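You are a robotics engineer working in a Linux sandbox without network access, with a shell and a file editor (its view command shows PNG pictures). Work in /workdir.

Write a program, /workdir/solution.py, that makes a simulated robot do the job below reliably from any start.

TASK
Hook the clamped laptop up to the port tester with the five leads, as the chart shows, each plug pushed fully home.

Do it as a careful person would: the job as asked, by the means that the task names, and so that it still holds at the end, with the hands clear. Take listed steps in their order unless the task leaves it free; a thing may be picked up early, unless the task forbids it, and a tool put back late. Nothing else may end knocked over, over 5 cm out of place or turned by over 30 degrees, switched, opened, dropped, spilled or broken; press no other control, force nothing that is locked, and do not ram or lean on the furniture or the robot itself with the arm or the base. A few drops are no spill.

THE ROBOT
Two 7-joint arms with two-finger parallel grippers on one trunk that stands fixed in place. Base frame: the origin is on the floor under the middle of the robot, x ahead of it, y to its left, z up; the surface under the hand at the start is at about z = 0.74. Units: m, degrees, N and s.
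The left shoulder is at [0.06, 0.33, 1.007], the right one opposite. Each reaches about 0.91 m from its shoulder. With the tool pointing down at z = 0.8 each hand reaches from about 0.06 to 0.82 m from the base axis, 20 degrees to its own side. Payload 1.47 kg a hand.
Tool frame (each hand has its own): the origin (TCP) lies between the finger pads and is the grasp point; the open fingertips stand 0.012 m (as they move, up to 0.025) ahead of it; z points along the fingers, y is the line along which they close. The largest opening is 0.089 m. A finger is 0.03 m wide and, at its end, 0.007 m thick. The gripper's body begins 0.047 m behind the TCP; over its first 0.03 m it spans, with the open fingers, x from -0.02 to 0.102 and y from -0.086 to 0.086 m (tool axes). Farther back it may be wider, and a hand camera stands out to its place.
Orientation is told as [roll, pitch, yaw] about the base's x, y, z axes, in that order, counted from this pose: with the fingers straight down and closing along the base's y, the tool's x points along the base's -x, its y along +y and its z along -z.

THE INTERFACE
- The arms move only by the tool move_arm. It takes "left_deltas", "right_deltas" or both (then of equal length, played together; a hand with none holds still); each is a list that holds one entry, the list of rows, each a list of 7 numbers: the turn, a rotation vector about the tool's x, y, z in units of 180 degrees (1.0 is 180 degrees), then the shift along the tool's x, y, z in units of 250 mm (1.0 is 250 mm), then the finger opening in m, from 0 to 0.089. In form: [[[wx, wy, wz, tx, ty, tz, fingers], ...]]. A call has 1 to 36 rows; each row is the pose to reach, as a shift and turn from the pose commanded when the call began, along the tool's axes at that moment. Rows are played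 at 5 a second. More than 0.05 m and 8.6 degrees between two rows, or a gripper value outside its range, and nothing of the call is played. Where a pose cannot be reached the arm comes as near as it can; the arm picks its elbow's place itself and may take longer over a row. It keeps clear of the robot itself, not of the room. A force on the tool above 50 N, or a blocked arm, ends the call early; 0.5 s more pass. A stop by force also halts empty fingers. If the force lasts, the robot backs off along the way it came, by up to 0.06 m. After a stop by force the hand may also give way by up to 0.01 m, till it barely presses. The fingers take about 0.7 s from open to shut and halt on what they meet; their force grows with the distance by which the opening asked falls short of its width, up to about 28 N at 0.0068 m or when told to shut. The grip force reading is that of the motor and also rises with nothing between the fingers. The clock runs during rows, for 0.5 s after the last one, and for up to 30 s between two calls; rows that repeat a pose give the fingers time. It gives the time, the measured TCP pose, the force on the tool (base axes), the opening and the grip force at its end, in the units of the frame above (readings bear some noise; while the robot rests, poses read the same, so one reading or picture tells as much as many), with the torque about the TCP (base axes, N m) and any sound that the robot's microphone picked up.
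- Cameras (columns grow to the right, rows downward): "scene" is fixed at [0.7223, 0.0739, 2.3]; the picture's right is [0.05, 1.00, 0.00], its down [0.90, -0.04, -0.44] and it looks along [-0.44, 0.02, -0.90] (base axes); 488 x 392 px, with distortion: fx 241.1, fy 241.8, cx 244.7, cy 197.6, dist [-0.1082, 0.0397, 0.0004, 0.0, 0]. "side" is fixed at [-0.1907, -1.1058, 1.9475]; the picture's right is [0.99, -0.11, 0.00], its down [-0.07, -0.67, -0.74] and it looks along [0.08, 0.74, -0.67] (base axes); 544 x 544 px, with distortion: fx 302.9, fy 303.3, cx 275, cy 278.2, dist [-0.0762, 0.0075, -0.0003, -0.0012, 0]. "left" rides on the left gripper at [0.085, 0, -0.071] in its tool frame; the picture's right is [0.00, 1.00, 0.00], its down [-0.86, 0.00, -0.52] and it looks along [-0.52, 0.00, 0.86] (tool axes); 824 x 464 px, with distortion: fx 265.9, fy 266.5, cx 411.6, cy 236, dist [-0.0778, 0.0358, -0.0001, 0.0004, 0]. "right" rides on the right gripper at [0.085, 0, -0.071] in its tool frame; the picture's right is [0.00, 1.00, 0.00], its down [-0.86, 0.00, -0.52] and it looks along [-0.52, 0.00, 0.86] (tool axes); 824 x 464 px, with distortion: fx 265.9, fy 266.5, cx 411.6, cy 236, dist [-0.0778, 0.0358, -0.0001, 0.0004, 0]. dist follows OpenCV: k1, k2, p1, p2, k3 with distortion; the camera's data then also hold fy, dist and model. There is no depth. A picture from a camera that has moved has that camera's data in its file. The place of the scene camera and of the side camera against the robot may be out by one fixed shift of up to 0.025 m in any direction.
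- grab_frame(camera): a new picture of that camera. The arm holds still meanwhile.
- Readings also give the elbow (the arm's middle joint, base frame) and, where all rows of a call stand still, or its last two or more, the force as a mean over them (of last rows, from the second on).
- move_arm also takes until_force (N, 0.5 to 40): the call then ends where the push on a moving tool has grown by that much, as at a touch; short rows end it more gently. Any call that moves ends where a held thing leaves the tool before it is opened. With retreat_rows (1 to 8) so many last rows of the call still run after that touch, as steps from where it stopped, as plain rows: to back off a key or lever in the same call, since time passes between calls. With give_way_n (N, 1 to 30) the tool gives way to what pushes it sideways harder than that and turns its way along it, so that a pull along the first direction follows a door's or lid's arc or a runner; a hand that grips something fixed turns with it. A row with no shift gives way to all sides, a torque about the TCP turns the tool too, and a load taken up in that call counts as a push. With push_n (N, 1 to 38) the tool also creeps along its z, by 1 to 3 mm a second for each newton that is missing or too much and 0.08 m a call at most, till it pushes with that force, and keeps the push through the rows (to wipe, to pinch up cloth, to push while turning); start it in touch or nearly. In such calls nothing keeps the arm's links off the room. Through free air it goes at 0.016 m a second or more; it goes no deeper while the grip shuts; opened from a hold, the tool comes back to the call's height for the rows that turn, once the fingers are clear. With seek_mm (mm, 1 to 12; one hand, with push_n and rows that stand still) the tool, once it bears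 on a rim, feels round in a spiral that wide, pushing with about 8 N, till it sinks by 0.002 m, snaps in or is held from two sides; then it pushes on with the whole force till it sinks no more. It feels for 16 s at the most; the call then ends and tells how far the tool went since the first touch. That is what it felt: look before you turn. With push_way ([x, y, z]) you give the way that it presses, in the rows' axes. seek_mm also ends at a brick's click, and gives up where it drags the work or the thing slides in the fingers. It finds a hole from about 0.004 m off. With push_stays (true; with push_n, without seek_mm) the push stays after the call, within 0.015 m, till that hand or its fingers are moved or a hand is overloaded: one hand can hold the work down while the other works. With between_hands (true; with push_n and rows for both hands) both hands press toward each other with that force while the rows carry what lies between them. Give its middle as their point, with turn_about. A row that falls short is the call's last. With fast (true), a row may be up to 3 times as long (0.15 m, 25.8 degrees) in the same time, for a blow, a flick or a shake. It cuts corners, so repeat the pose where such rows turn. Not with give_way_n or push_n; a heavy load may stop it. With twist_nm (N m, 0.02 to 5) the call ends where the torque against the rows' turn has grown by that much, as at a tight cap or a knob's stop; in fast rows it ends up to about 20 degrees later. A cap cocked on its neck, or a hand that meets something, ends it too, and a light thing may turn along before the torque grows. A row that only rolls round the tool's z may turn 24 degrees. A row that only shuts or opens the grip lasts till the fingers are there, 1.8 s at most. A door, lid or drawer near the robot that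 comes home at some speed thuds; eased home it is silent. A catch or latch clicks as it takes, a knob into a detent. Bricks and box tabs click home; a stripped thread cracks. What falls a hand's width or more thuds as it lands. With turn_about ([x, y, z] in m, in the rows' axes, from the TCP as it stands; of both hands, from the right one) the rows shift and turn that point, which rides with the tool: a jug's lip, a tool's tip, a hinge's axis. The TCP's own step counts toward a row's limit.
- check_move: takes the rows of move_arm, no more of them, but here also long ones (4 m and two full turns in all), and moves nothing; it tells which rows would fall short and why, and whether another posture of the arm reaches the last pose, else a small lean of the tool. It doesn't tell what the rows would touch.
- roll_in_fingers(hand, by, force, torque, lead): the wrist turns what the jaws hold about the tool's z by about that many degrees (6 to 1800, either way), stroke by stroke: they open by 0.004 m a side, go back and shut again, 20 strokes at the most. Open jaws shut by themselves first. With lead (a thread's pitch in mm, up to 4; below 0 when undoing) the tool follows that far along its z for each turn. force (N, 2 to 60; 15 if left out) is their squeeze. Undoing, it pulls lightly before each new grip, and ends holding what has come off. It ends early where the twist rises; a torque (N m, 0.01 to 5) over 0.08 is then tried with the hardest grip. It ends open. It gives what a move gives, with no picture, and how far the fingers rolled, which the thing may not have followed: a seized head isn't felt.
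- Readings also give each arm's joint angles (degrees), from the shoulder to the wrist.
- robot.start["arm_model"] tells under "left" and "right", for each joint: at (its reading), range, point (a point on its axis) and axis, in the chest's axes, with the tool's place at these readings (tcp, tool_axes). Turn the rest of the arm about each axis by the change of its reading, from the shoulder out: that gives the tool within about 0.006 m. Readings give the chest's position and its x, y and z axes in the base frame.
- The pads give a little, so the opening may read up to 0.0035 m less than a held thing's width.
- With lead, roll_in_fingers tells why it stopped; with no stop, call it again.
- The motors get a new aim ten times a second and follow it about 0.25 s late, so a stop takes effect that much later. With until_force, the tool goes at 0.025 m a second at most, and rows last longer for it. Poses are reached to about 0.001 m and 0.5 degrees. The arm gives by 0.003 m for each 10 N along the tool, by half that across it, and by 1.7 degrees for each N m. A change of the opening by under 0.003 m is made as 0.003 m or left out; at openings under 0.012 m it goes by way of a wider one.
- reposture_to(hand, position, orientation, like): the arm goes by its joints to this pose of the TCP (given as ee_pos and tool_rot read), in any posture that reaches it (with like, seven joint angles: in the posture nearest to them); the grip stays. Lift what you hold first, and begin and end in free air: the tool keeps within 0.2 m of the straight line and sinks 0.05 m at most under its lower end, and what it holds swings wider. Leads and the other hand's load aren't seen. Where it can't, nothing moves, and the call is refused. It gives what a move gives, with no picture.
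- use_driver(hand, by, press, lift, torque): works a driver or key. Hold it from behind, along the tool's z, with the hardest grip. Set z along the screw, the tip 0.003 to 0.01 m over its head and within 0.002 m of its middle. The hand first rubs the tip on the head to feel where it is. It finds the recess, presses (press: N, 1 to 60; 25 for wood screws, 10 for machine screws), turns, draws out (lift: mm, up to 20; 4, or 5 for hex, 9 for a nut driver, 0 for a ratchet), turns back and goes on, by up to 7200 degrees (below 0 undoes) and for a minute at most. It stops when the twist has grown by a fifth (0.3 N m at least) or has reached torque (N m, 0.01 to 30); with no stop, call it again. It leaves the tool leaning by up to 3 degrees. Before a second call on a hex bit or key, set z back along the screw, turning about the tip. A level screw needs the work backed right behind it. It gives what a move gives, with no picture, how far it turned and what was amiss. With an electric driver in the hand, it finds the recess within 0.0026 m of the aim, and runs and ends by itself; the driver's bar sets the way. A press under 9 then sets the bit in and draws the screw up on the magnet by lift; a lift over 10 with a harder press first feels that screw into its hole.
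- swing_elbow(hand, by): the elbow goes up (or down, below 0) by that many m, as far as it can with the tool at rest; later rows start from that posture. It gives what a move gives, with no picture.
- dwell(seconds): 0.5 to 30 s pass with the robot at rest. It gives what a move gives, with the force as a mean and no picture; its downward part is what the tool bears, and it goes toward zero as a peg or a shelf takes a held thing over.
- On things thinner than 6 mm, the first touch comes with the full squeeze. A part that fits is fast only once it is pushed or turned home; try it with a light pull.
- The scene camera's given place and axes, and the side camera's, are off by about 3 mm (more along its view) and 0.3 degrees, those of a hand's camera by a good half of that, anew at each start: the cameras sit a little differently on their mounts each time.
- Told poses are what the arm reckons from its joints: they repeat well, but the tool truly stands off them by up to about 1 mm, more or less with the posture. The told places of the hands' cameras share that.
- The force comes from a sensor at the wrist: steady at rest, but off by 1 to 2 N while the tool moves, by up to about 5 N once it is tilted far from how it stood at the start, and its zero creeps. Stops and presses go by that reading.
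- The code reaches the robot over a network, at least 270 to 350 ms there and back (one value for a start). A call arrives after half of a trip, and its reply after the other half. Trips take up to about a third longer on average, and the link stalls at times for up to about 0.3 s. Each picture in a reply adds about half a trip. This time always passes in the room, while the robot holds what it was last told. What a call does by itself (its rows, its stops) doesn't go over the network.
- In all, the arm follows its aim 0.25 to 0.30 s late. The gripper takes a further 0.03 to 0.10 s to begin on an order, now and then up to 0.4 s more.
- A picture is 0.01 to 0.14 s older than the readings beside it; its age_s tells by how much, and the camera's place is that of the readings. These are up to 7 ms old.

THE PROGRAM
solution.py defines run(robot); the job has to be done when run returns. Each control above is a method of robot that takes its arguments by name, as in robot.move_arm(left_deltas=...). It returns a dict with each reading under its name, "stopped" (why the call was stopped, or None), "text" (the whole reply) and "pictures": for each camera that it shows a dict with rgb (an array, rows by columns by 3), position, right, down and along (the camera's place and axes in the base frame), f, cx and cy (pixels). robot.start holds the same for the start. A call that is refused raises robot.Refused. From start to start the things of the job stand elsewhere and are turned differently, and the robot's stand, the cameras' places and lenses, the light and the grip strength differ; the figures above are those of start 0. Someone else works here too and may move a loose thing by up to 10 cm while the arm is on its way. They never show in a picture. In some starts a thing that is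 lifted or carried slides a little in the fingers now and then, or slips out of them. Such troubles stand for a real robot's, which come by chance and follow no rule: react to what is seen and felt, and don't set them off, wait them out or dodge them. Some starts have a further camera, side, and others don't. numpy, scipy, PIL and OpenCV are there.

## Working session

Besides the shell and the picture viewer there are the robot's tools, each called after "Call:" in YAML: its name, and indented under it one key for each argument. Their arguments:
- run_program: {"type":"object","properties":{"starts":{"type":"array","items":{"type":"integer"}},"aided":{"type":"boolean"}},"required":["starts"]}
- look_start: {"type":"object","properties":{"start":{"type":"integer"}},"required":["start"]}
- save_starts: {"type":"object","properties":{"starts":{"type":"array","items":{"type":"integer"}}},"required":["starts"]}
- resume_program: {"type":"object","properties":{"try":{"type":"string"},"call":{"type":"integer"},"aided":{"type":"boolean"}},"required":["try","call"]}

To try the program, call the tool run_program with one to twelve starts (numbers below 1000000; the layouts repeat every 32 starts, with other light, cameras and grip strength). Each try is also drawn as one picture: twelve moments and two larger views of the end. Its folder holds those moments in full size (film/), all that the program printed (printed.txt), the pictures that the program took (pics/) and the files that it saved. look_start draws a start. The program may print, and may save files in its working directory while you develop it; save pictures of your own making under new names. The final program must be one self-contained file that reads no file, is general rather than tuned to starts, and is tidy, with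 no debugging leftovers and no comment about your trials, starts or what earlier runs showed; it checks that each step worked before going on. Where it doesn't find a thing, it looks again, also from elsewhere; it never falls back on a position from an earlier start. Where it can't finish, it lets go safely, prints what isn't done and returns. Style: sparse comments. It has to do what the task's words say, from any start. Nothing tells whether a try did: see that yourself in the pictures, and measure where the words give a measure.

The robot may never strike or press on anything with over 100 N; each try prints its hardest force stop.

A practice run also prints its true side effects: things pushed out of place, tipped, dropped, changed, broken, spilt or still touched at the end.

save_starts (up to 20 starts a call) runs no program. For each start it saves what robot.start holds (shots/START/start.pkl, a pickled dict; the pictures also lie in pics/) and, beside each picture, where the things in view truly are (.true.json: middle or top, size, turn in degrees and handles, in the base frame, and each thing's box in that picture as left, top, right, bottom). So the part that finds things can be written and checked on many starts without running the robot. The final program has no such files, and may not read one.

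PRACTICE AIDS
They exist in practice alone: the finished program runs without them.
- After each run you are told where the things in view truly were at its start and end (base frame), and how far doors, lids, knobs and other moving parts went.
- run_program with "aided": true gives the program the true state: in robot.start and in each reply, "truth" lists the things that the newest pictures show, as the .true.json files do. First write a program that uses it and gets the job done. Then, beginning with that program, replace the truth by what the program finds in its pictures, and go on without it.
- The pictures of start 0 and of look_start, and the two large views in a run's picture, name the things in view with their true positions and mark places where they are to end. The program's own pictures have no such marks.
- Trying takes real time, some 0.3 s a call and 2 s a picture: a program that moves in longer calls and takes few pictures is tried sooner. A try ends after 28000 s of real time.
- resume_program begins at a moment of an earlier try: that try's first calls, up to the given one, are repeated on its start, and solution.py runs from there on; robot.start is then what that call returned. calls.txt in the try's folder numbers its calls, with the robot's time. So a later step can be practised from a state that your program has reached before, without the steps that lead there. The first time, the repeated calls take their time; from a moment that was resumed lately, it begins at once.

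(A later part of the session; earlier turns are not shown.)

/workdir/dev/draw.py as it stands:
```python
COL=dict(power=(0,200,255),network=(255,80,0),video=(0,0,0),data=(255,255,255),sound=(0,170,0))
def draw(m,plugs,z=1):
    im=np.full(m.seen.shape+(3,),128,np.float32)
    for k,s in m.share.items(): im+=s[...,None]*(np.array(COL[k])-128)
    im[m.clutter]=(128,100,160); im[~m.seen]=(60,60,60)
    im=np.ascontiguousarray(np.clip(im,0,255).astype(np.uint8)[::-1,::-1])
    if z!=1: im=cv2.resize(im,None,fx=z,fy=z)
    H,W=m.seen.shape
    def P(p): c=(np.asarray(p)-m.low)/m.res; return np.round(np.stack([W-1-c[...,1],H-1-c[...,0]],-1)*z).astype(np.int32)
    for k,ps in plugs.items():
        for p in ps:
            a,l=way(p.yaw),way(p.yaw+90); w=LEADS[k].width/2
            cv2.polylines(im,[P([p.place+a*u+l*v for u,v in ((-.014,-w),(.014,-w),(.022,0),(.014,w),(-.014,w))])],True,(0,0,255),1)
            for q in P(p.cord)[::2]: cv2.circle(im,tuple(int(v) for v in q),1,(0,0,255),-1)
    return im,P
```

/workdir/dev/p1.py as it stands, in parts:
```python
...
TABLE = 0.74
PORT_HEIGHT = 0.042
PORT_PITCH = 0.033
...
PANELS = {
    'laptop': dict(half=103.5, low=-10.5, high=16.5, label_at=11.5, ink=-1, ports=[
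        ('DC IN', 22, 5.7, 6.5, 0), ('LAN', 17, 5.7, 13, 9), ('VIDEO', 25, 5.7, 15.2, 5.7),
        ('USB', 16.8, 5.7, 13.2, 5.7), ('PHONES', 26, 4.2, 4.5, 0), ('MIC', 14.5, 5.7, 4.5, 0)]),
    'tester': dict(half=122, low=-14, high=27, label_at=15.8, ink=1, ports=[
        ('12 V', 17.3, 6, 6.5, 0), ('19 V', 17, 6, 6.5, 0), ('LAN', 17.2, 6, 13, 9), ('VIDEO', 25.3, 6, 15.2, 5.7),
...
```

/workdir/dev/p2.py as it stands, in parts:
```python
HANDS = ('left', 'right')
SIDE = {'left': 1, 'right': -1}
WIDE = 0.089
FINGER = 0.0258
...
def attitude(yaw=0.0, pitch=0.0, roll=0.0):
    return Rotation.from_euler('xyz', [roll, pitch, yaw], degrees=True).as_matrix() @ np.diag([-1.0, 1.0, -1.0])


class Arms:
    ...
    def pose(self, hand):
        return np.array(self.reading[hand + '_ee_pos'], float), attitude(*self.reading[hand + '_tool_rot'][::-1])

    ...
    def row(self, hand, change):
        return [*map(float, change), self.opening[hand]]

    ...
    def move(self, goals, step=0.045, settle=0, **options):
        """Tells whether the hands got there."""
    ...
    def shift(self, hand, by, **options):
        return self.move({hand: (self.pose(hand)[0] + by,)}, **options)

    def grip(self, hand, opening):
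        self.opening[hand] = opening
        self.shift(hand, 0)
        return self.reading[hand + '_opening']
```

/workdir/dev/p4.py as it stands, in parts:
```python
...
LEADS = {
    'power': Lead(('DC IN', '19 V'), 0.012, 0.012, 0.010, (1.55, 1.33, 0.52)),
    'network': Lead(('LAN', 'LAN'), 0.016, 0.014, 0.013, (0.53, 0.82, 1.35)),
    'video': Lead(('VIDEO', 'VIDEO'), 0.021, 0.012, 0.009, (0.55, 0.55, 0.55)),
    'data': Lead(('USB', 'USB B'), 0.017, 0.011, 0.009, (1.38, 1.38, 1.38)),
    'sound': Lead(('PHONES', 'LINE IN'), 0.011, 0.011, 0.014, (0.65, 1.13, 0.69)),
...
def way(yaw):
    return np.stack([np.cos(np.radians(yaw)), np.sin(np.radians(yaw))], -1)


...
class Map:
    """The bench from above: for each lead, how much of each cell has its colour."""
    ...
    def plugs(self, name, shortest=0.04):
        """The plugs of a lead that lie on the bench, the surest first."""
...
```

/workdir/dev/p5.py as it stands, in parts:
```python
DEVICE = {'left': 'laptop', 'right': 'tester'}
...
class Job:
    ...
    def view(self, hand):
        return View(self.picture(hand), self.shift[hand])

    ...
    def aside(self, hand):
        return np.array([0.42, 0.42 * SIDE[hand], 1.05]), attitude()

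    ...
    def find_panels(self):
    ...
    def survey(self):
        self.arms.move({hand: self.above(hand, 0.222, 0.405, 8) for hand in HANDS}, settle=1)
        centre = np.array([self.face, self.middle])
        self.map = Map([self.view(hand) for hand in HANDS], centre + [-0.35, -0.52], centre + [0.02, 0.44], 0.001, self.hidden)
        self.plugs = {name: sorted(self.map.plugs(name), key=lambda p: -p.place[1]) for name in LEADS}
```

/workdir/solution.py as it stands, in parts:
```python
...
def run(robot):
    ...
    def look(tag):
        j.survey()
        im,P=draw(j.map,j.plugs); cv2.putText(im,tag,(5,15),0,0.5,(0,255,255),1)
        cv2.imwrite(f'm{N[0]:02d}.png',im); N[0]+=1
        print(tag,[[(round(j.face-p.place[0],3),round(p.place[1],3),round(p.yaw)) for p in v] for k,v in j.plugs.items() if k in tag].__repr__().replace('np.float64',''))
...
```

View /workdir/v/a.png

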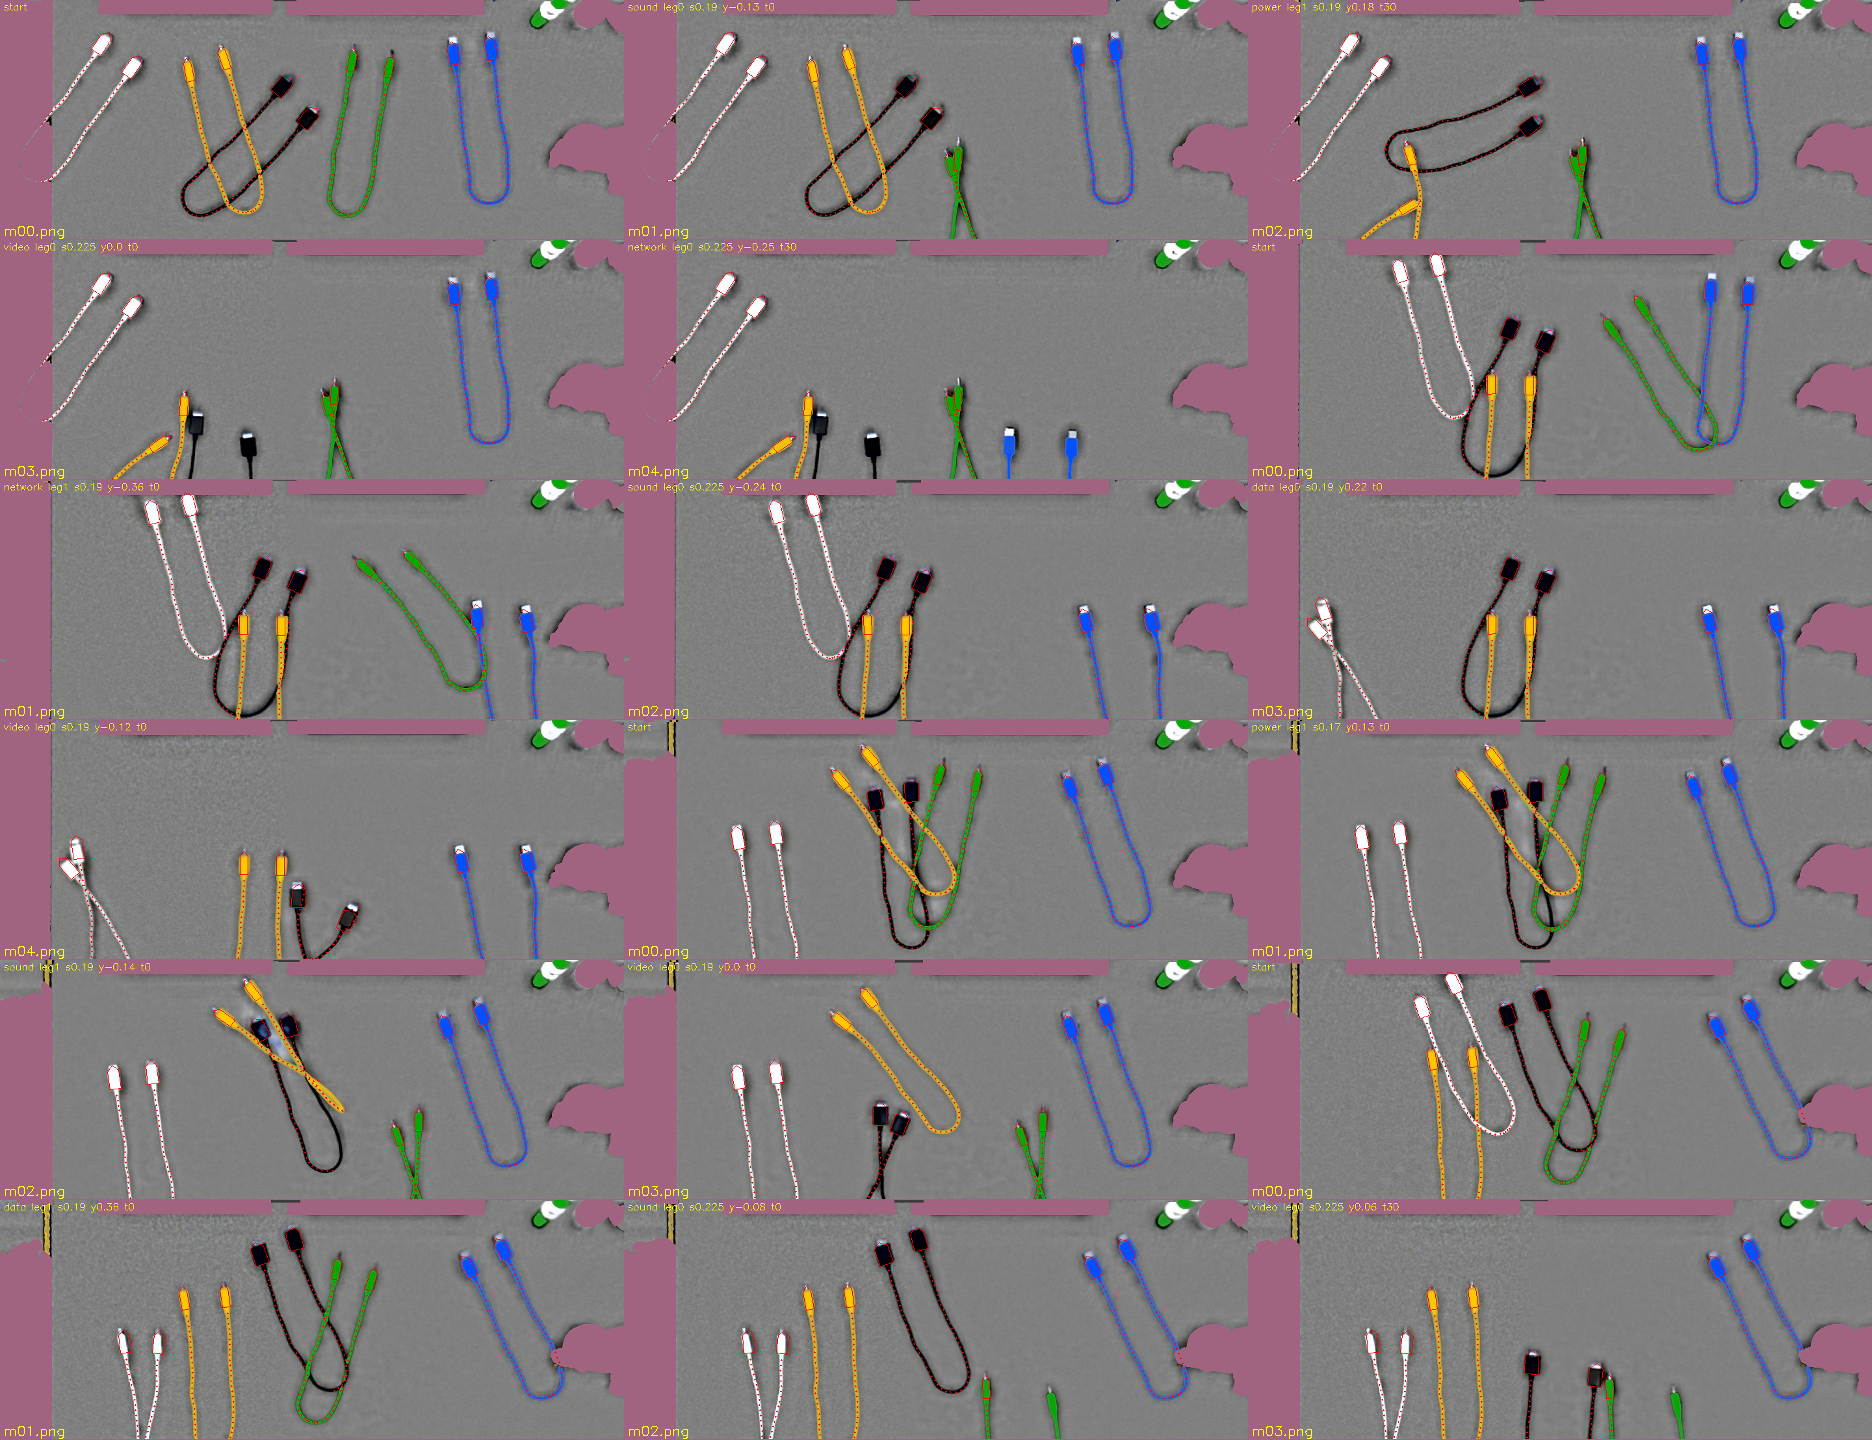

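View /workdir/v/b.png

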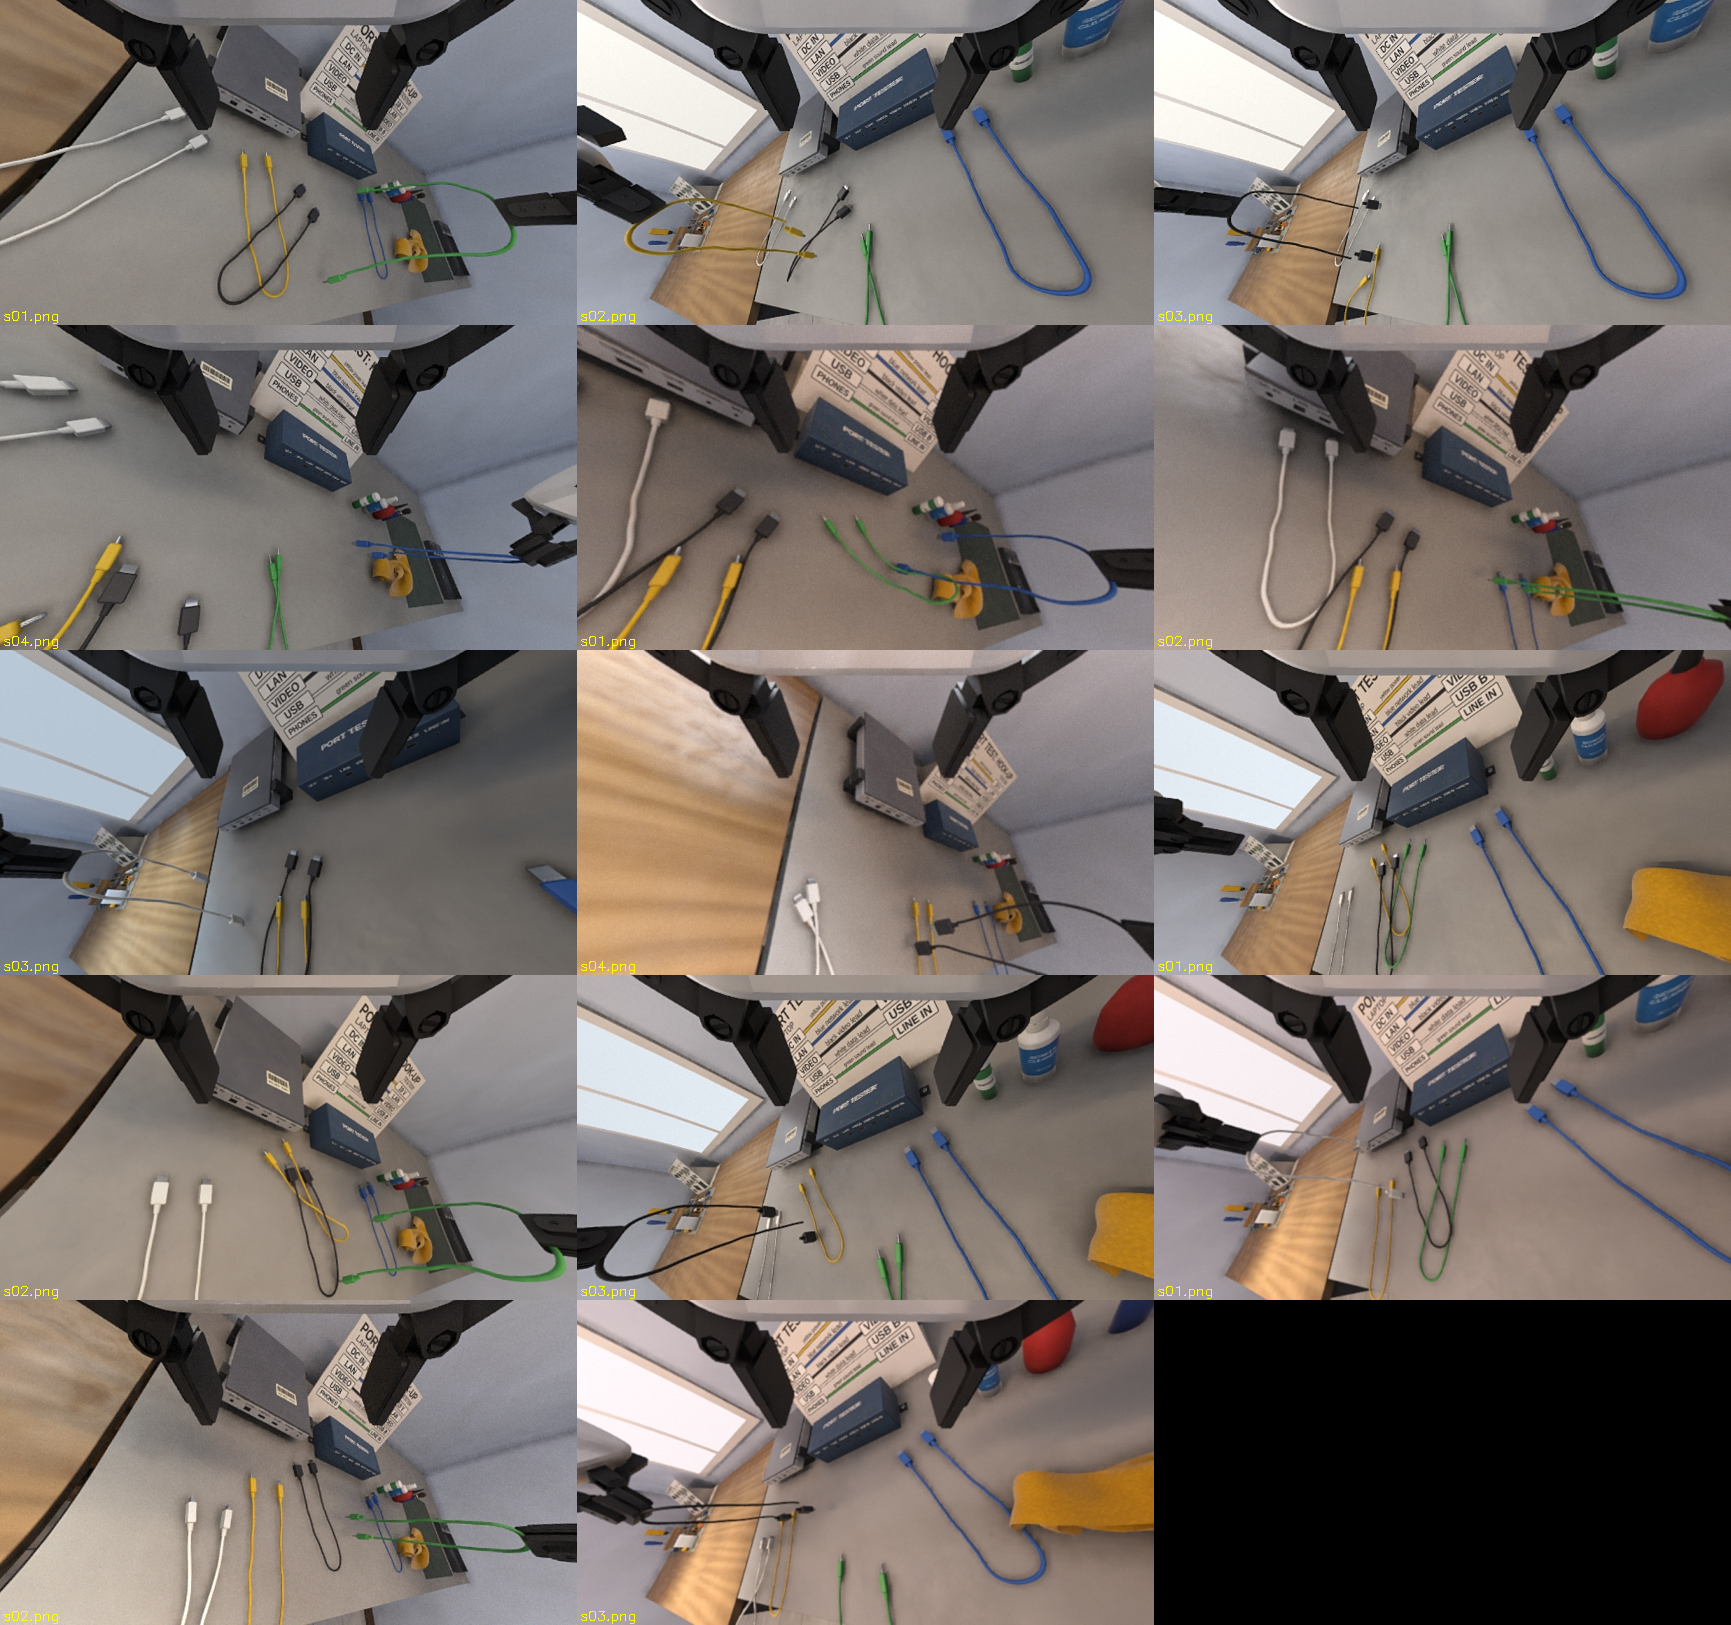

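```bash
cd /workdir; cat > dev/x3.py <<'EOF'

np.set_printoptions(precision=4,suppress=True,linewidth=200)
def run(robot):
    j=Job(robot); a=j.arms
    j.find_panels()
    N=[0]
    def look(tag):
        j.survey()
        im,P=draw(j.map,j.plugs); cv2.putText(im,tag,(5,15),0,0.5,(0,255,255),1)
        cv2.imwrite(f'm{N[0]:02d}.png',im); N[0]+=1
    def flip(name,hand,y,d=0.12):
        ps=j.plugs[name]; other=HANDS[hand=='left']
        c=np.r_[ps[0].cord]; m=np.mean([q.place for q in ps],0)
        i=min(np.linalg.norm(c-m,axis=1).argmax(),len(c)-1); i=56
        p=c[i]; t=c[i-2]-c[i+2]; yaw=np.degrees(np.arctan2(t[1],t[0]))
        v=m-p; h=np.degrees(np.arctan2(v[1],v[0]))
        yaw=h+90*SIDE[hand]
        z=TABLE+FINGER-0.0003
        a.opening[hand]=0.02
        a.move({hand:(np.r_[p,z+0.06],attitude(yaw)),other:j.aside(other)})
        a.move({hand:(np.r_[p,z+0.01],attitude(yaw))})
        a.move({hand:(np.r_[p,z],attitude(yaw))},step=0.004,until_force=6)
        print('pinch',a.grip(hand,0))
        a.move({hand:(np.r_[p+0.03*way(h),z+0.14],attitude(yaw))},step=0.025)
        a.move({hand:(np.r_[p+0.08*way(h),z+0.30],attitude(yaw))},step=0.025)
        x=j.face-d
        print(a.move({hand:(np.r_[x,y,z+0.30],attitude(180*SIDE[hand]))},step=0.025))
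        print(a.move({hand:(np.r_[x+0.03,y,z+0.30],attitude(270*SIDE[hand]))},step=0.025,settle=5))
        a.move({hand:(np.r_[x+0.01,y,z+0.255],attitude(270*SIDE[hand]))},step=0.02)
        a.move({hand:(np.r_[x-0.13,y,z+0.13],attitude(270*SIDE[hand]))},step=0.02)
        a.move({hand:(np.r_[x-0.24,y,z+0.004],attitude(270*SIDE[hand]))},step=0.02)
        a.grip(hand,0.02); a.shift(hand,[0,0,0.2]); a.opening[hand]=WIDE
        a.move({hand:(np.r_[0.45,y,1.0],attitude(140*SIDE[hand]))})
        a.move({hand:(np.r_[0.45,y,1.0],attitude(0))})
        look('flip '+name)
        print([(t['name'],t['centre'],t['yaw']) for t in robot.grab_frame(camera=hand)['truth'] if t['name']==name+' plug'])
    def say(tag,hand,ref):
        r=a.reading; print('  ',tag,np.round((a.pose(hand)[0]-ref)*1000,1),r[hand+'_tool_rot'],'F',r[hand+'_force'],r[hand+'_opening'],r.get('heard'),(r['stopped'] or '')[:200])
    def trial(name,hand,offs):
        L=LEADS[name]; other=HANDS[hand=='left']
        p=j.plugs[name][hand=='right']
        R=attitude(p.yaw,-15)
        tcp=lambda p:np.r_[p.place-0.003*way(p.yaw),TABLE+0.0044]-FINGER*attitude(p.yaw,-15)[:,2]
        a.move({hand:(tcp(p)+[0,0,0.08],R),other:j.aside(other)},settle=1)
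        m=Map([j.view(hand)],p.place-0.1,p.place+0.1,0.0005,j.hidden)
        q=min(m.plugs(name,0.02),key=lambda q:np.linalg.norm(q.place-p.place)); print(name,q.place,q.yaw,q.score,'vs',p.place,p.yaw)
        a.opening[hand]=L.width+0.012; R=attitude(q.yaw,-15)
        a.move({hand:(tcp(q)+[0,0,0.015],R)})
        a.move({hand:(tcp(q),R)},step=0.004,until_force=5,settle=1)
        print('grip',a.grip(hand,0)); say('held',hand,tcp(q))
        dz=a.pose(hand)[0][2]-TABLE-L.height/2
        R=attitude(0,-15); P=j.panel[hand]; names=[x[0] for x in PANELS[DEVICE[hand]]['ports']]
        k=names.index(L.ports[hand=='right'])
        home=np.array([P[0]-0.017-FINGER*R[0,2],P[1]+((len(names)-1)/2-k)*PORT_PITCH,TABLE+PORT_HEIGHT+dz])
        a.shift(hand,[0,0,0.06])
        a.move({hand:(home+[-0.03,0,0.03],R)})
        for off,seek in offs:
            off=np.array([0,*off])/1000
            a.move({hand:(home+off+[-L.tip-0.005,0,0],R)},step=0.01,settle=2); say(f'pre {off*1000}',hand,home)
            if seek:
                a.reading=robot.move_arm(**{hand+'_deltas':[[a.row(hand,np.zeros(6))]*5]},push_n=24,seek_mm=6,push_way=[float(v) for v in R[0]])
                say('seek',hand,home); print([l for l in a.reading['text'].split('\n') if not l.startswith(('left','right','chest'))])
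            else:
                a.move({hand:(home+off+[0.006,0,0],R)},step=0.0016,until_force=4); say('touch',hand,home)
                a.move({hand:(home+off+[0.016,0,0],R)},step=0.0016,until_force=26); say('push',hand,home)
            for f in (2,4,8,16):
                ok=a.move({hand:(home+off+[-L.tip-0.006,0,0],R)},step=0.002,until_force=f); say(f'pull{f}',hand,home)
                if not a.reading['stopped']: break
        a.shift(hand,[-0.02,0,0.02])
        a.move({hand:(tcp(q)+[0,0,0.03],attitude(q.yaw,-15))}); a.move({hand:(tcp(q)+[0,0,0.001],attitude(q.yaw,-15))},step=0.01)
        a.grip(hand,L.width+0.012); a.shift(hand,[0,0,0.08]); a.opening[hand]=WIDE
    look('start')
    if j.middle<-0.07:
        flip('video','left',-0.07); trial('video','left',[((0,0),0)])
        look(''); flip('sound','right',-0.24); trial('sound','right',[((0,0),0)])
    elif j.face<0.66:
        flip('data','left',0.26); trial('data','left',[((0,0),0)])
        look(''); flip('network','right',-0.27); trial('network','right',[((0,0),0)])
    else:
        trial('power','left',[((0,0),0),((3,0),0),((3,0),1),((0,-3),1)])
        look(''); trial('video','right',[((0,0),0),((3,0),0),((3,0),1),((0,3),1)])
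EOF
cat dev/p1.py dev/p2.py dev/p3.py dev/p4.py dev/p5.py dev/draw.py dev/x3.py > solution.py
```

```text
(no output)
```

Call:
run_program:
  starts: [8,0,12]
  aided: true

```text
start 8: the program ran to its end; ended at 174 s after 87 calls; force stops 0; side effects: none; picture: runs/014_start8/film.png
truly, at the start (base frame, m): power lead middle [0.382, 0.103, 0.743]; power plug middle [0.516, 0.073, 0.746], turned -115.0 degrees; power plug middle [0.491, 0.02, 0.746], turned -115.0 degrees; network lead middle [0.45, -0.422, 0.743]; network plug middle [0.572, -0.355, 0.747], turned -73.0 degrees; network plug middle [0.589, -0.411, 0.747], turned -73.0 degrees; video lead middle [0.412, -0.081, 0.743]; video plug middle [0.545, -0.046, 0.746], turned -87.0 degrees; video plug middle [0.547, -0.104, 0.746], turned -87.0 degrees; data lead middle [0.36, 0.223, 0.743]; data plug middle [0.493, 0.189, 0.745], turned -116.0 degrees; data plug middle [0.467, 0.137, 0.745], turned -116.0 degrees; sound lead middle [0.393, -0.293, 0.743]; sound plug middle [0.517, -0.229, 0.745], turned -75.0 degrees; sound plug middle [0.533, -0.285, 0.745], turned -75.0 degrees; swab tube middle [0.625, -0.487, 0.784], turned -90.0 degrees
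truly, at the end (base frame, m): power lead middle [0.382, 0.103, 0.743]; power plug middle [0.516, 0.073, 0.746], turned -115.0 degrees; power plug middle [0.491, 0.02, 0.746], turned -115.0 degrees; network lead middle [0.45, -0.422, 0.743]; network plug middle [0.572, -0.355, 0.747], turned -73.0 degrees; network plug middle [0.589, -0.411, 0.747], turned -73.0 degrees; video lead middle [0.373, -0.042, 0.744]; video plug middle [0.497, -0.124, 0.746], turned 67.0 degrees; video plug middle [0.507, -0.028, 0.746], turned 78.0 degrees; data lead middle [0.36, 0.223, 0.743]; data plug middle [0.493, 0.189, 0.745], turned -116.0 degrees; data plug middle [0.467, 0.137, 0.745], turned -116.0 degrees; sound lead middle [0.369, -0.264, 0.743]; sound plug middle [0.502, -0.289, 0.745], turned 97.0 degrees; sound plug middle [0.502, -0.189, 0.745], turned 109.0 degrees; swab tube middle [0.625, -0.487, 0.784], turned -90.0 degrees
ol got
   push [-2.  -0.7  0.2] [0.3, -14.5, -0.2] F [-3.7, 1.3, 1.8] 0.0208 snap stopped in row 14 (left hand): the force on the tool changed by as much as was asked; the commanded pose now lies on the row's line, as far along as the tool got
   pull2 [-2.2 -0.4 -0.1] [-0.2, -15.1, -0.1] F [-0.1, -0.4, 0.1] 0.0208 None stopped in row 2 (left hand): the force on the tool changed by as much as was asked; the commanded pose now lies on the row's line, as far along as the tool got
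   pull4 [-2.2 -0.4 -0.1] [-0.2, -15.1, -0.1] F [0.2, -0.5, 0.7] 0.0208 None stopped in row 3 (left hand): the force on the tool changed by as much as was asked; the commanded pose now lies on the row's line, as far along as the tool got
   pull8 [-3.   0.  -0.2] [-0.4, -15.4, -0.1] F [-1.4, 0.3, 0.6] 0.0208 None stopped in row 4 (left hand): the force on the tool changed by as much as was asked; the commanded pose now lies on the row's line, as far along as the tool got
   pull16 [-14.6   0.1  -0.7] [0.5, -14.8, 0.0] F [0.1, 0.3, -0.3] 0.0208 pop 
pinch 0.0032
True
True
[('sound plug', [0.502, -0.289, 0.745], 92.0), ('sound plug', [0.501, -0.194, 0.745], 87.0)]
sound [ 0.4987 -0.2916] 1.0324786076971293 (0.9307908415794373, np.float64(0.5921398401260376)) vs [ 0.4988 -0.2917] 2.609776171046093
grip 0.0112
   held [-0.   0.   0.1] [-0.1, -15.2, 1.0] F [0.1, 0.1, -0.3] 0.0112 None 
   pre [0. 0. 0.] [-18.9  -0.3   0.4] [0.0, -15.0, 0.1] F [0.4, 0.3, -0.6] 0.0112 None 
   touch [-11.9   1.   -0.2] [0.1, -14.7, 0.1] F [-1.0, 0.5, -0.1] 0.0112 None stopped in row 8 (right hand): the force on the tool changed by as much as was asked; the commanded pose now lies on the row's line, as far along as the tool got
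   push [-1.6  1.1 -0. ] [0.1, -14.3, 0.0] F [-3.7, 1.3, -0.4] 0.0112 snap stopped in row 15 (right hand): the force on the tool changed by as much as was asked; the commanded pose now lies on the row's line, as far along as the tool got
   pull2 [-1.7  1.  -0.1] [0.3, -14.5, 0.0] F [0.7, 2.7, -2.7] 0.0112 None stopped in row 2 (right hand): the force on the tool changed by as much as was asked; the commanded pose now lies on the row's line, as far along as the tool got
   pull4 [-2.4  1.2 -0.5] [0.1, -14.8, -0.1] F [0.3, 2.6, -3.0] 0.0112 None stopped in row 3 (right hand): the force on the tool changed by as much as was asked; the commanded pose now lies on the row's line, as far along as the tool got
   pull8 [-19.1  -1.5   1.3] [-0.3, -15.6, -0.3] F [-0.3, 0.0, -0.4] 0.0112 pop

start 0: the program ran to its end; ended at 180 s after 88 calls; force stops 0; side effects: none; picture: runs/014_start0/film.png
truly, at the start (base frame, m): power lead middle [0.479, 0.014, 0.743]; power plug middle [0.607, 0.062, 0.746], turned -84.0 degrees; power plug middle [0.617, 0.005, 0.746], turned -81.0 degrees; network lead middle [0.443, -0.24, 0.743]; network plug middle [0.582, -0.24, 0.747], turned -102.0 degrees; network plug middle [0.57, -0.297, 0.747], turned -102.0 degrees; video lead middle [0.385, -0.005, 0.744]; video plug middle [0.514, 0.007, 0.746], turned -97.0 degrees; video plug middle [0.523, -0.047, 0.746], turned -97.0 degrees; data lead middle [0.438, 0.265, 0.743]; data plug middle [0.571, 0.298, 0.745], turned -88.0 degrees; data plug middle [0.573, 0.24, 0.745], turned -88.0 degrees; sound lead middle [0.45, -0.151, 0.743]; sound plug middle [0.586, -0.115, 0.745], turned -87.0 degrees; sound plug middle [0.588, -0.173, 0.745], turned -87.0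 degrees
truly, at the end (base frame, m): power lead middle [0.479, 0.014, 0.743]; power plug middle [0.607, 0.062, 0.746], turned -84.0 degrees; power plug middle [0.617, 0.005, 0.746], turned -81.0 degrees; network lead middle [0.382, -0.254, 0.744]; network plug middle [0.501, -0.323, 0.747], turned 85.0 degrees; network plug middle [0.53, -0.226, 0.747], turned 84.0 degrees; video lead middle [0.385, -0.005, 0.744]; video plug middle [0.514, 0.007, 0.746], turned -97.0 degrees; video plug middle [0.523, -0.046, 0.746], turned -97.0 degrees; data lead middle [0.379, 0.245, 0.743]; data plug middle [0.523, 0.205, 0.745], turned 93.0 degrees; data plug middle [0.499, 0.3, 0.745], turned 86.0 degrees; sound lead middle [0.45, -0.15, 0.743]; sound plug middle [0.586, -0.115, 0.745], turned -87.0 degrees; sound plug middle [0.588, -0.173, 0.745], turned -88.0 degrees; swab tube middle [0.625, -0.387, 0.784], turned -90.0 degrees
 pull2 [ 2.  -0.5 -0.1] [-0.2, -14.6, 0.2] F [-0.5, -0.1, -0.5] 0.0168 None stopped in row 3 (left hand): the force on the tool changed by as much as was asked; the commanded pose now lies on the row's line, as far along as the tool got
   pull4 [ 1.7 -0.5 -0.3] [-0.2, -15.1, 0.2] F [-0.3, 0.2, 0.2] 0.0168 None stopped in row 2 (left hand): the force on the tool changed by as much as was asked; the commanded pose now lies on the row's line, as far along as the tool got
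   pull8 [ 0.7 -0.1 -0.3] [-0.2, -15.0, 0.2] F [-2.1, 0.8, 0.9] 0.0168 None stopped in row 3 (left hand): the force on the tool changed by as much as was asked; the commanded pose now lies on the row's line, as far along as the tool got
   pull16 [-15.1  -0.4   1. ] [-0.2, -15.1, 0.2] F [0.3, -0.1, -0.2] 0.0168 None 
pinch 0.0036
True
True
[('network plug', [0.501, -0.322, 0.747], 90.0), ('network plug', [0.504, -0.228, 0.747], 87.0)]
network [ 0.4979 -0.3229] -1.216758696935102 (0.9518629312515259, np.float64(0.6436890363693237)) vs [ 0.4971 -0.3227] 1.9131379923583154
grip 0.016
   held [-0.1 -0.4 -0.3] [-0.3, -15.2, -1.3] F [-0.5, -0.6, 0.5] 0.016 None 
   pre [0. 0. 0.] [-17.9   1.3   0.3] [0.1, -15.1, 0.4] F [-0.4, -0.8, -0.2] 0.016 None 
   touch [-11.3   0.7   0.4] [0.0, -14.9, 0.1] F [-1.0, -1.2, 0.0] 0.016 None stopped in row 7 (right hand): the force on the tool changed by as much as was asked; the commanded pose now lies on the row's line, as far along as the tool got
   push [-0.2  0.8  0.3] [-0.6, -14.5, 0.2] F [-4.4, -1.9, 1.6] 0.016 snap stopped in row 15 (right hand): the force on the tool changed by as much as was asked; the commanded pose now lies on the row's line, as far along as the tool got
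   pull2 [-0.5  0.6  0. ] [-0.1, -15.1, 0.1] F [-0.3, -0.3, 0.3] 0.016 None stopped in row 3 (right hand): the force on the tool changed by as much as was asked; the commanded pose now lies on the row's line, as far along as the tool got
   pull4 [-0.6  0.6  0. ] [-0.1, -15.1, 0.1] F [0.0, -0.2, 0.3] 0.016 None stopped in row 3 (right hand): the force on the tool changed by as much as was asked; the commanded pose now lies on the row's line, as far along as the tool got
   pull8 [-4.6  0.2 -0.2] [-0.1, -15.3, 0.1] F [-4.0, -1.5, 1.3] 0.016 None stopped in row 5 (right hand): the force on the tool changed by as much as was asked; the commanded pose now lies on the row's line, as far along as the tool got
   pull16 [-17.3   0.1  -0.2] [-0.1, -14.8, 0.1] F [-0.3, -0.6, -0.2] 0.016 pop

start 12: the program ran to its end; ended at 164 s after 85 calls; force stops 0; side effects: none; picture: runs/014_start12/film.png
truly, at the start (base frame, m): power lead middle [0.456, 0.115, 0.743]; power plug middle [0.585, 0.162, 0.746], turned -82.0 degrees; power plug middle [0.593, 0.104, 0.746], turned -82.0 degrees; network lead middle [0.571, -0.348, 0.743]; network plug middle [0.695, -0.285, 0.747], turned -75.0 degrees; network plug middle [0.71, -0.341, 0.747], turned -75.0 degrees; video lead middle [0.488, -0.059, 0.744]; video plug middle [0.615, -0.002, 0.746], turned -69.0 degrees; video plug middle [0.617, -0.039, 0.746], turned -70.0 degrees; data lead middle [0.487, 0.238, 0.743]; data plug middle [0.606, 0.306, 0.745], turned -73.0 degrees; data plug middle [0.623, 0.25, 0.745], turned -73.0 degrees; sound lead middle [0.542, -0.128, 0.743]; sound plug middle [0.682, -0.12, 0.745], turned -95.0 degrees; sound plug middle [0.673, -0.177, 0.745], turned -99.0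 degrees
truly, at the end (base frame, m): power lead middle [0.46, 0.18, 0.744]; power plug middle [0.59, 0.161, 0.746], turned -104.0 degrees; power plug middle [0.583, 0.112, 0.746], turned -114.0 degrees; network lead middle [0.571, -0.348, 0.743]; network plug middle [0.695, -0.285, 0.747], turned -75.0 degrees; network plug middle [0.71, -0.341, 0.747], turned -75.0 degrees; video lead middle [0.511, -0.097, 0.745]; video plug middle [0.615, 0.001, 0.746], turned -54.0 degrees; video plug middle [0.622, -0.036, 0.746], turned -52.0 degrees; data lead middle [0.487, 0.238, 0.743]; data plug middle [0.606, 0.306, 0.745], turned -73.0 degrees; data plug middle [0.623, 0.25, 0.745], turned -73.0 degrees; sound lead middle [0.547, -0.131, 0.743]; sound plug middle [0.689, -0.122, 0.745], turned -99.0 degrees; sound plug middle [0.676, -0.177, 0.745], turned -97.0 degrees; swab tube middle [0.725, -0.387, 0.784], turned -90.0 degrees
8, -0.6] 0.0209 snap stopped in row 5 (right hand): it sank and bears again, or is held from two sides; the commanded pose is now the measured one
['clock: 136.4', 'the right tool went since the first touch: [0.0112, -0.0039, 0.005]', 'heard: snap', 'stopped in row 5 (right hand): it sank and bears again, or is held from two sides; the commanded pose is now the measured one']
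   pull2 [ 1.1 -0.4  3.2] [-0.5, -9.3, 0.0] F [-0.1, -0.5, 0.0] 0.0209 None stopped in row 3 (right hand): the force on the tool changed by as much as was asked; the commanded pose now lies on the row's line, as far along as the tool got
   pull4 [ 0.6 -0.4  2.8] [-0.3, -10.2, -0.2] F [1.9, -0.2, -1.7] 0.0209 None stopped in row 3 (right hand): the force on the tool changed by as much as was asked; the commanded pose now lies on the row's line, as far along as the tool got
   pull8 [-0.2 -0.4  1.8] [-0.7, -12.0, 0.2] F [1.3, 0.0, -1.7] 0.0209 None stopped in row 4 (right hand): the force on the tool changed by as much as was asked; the commanded pose now lies on the row's line, as far along as the tool got
   pull16 [-15.4   4.    1.2] [0.3, -15.1, 0.0] F [0.2, -0.2, -0.3] 0.0209 pop 
   pre [0. 0. 3.] [-14.2   0.2   3.1] [-0.2, -15.2, 0.1] F [-0.1, -0.2, -0.2] 0.0209 None 
   seek [ 0.8 -0.3  2.6] [-0.8, -10.7, 0.1] F [-1.9, -0.9, -0.4] 0.0209 snap stopped in row 5 (right hand): it sank and bears again, or is held from two sides; the commanded pose is now the measured one
['clock: 150.6', 'the right tool went since the first touch: [0.0079, 0.0001, 0.0017]', 'heard: snap', 'stopped in row 5 (right hand): it sank and bears again, or is held from two sides; the commanded pose is now the measured one']
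   pull2 [ 0.6 -0.3  2.5] [-0.8, -11.0, 0.1] F [-0.2, -0.3, 0.1] 0.0209 None stopped in row 2 (right hand): the force on the tool changed by as much as was asked; the commanded pose now lies on the row's line, as far along as the tool got
   pull4 [ 0.3 -0.5  2.1] [-0.5, -11.9, 0.0] F [0.0, -0.3, 0.0] 0.0209 None stopped in row 3 (right hand): the force on the tool changed by as much as was asked; the commanded pose now lies on the row's line, as far along as the tool got
   pull8 [-0.3 -0.5  1.5] [-0.3, -12.8, -0.1] F [-0.5, -0.4, -0.1] 0.0209 None stopped in row 3 (right hand): the force on the tool changed by as much as was asked; the commanded pose now lies on the row's line, as far along as the tool got
   pull16 [-15.    0.3   4.2] [-0.1, -14.8, 0.0] F [0.1, -0.1, -0.4] 0.0209 pop
```

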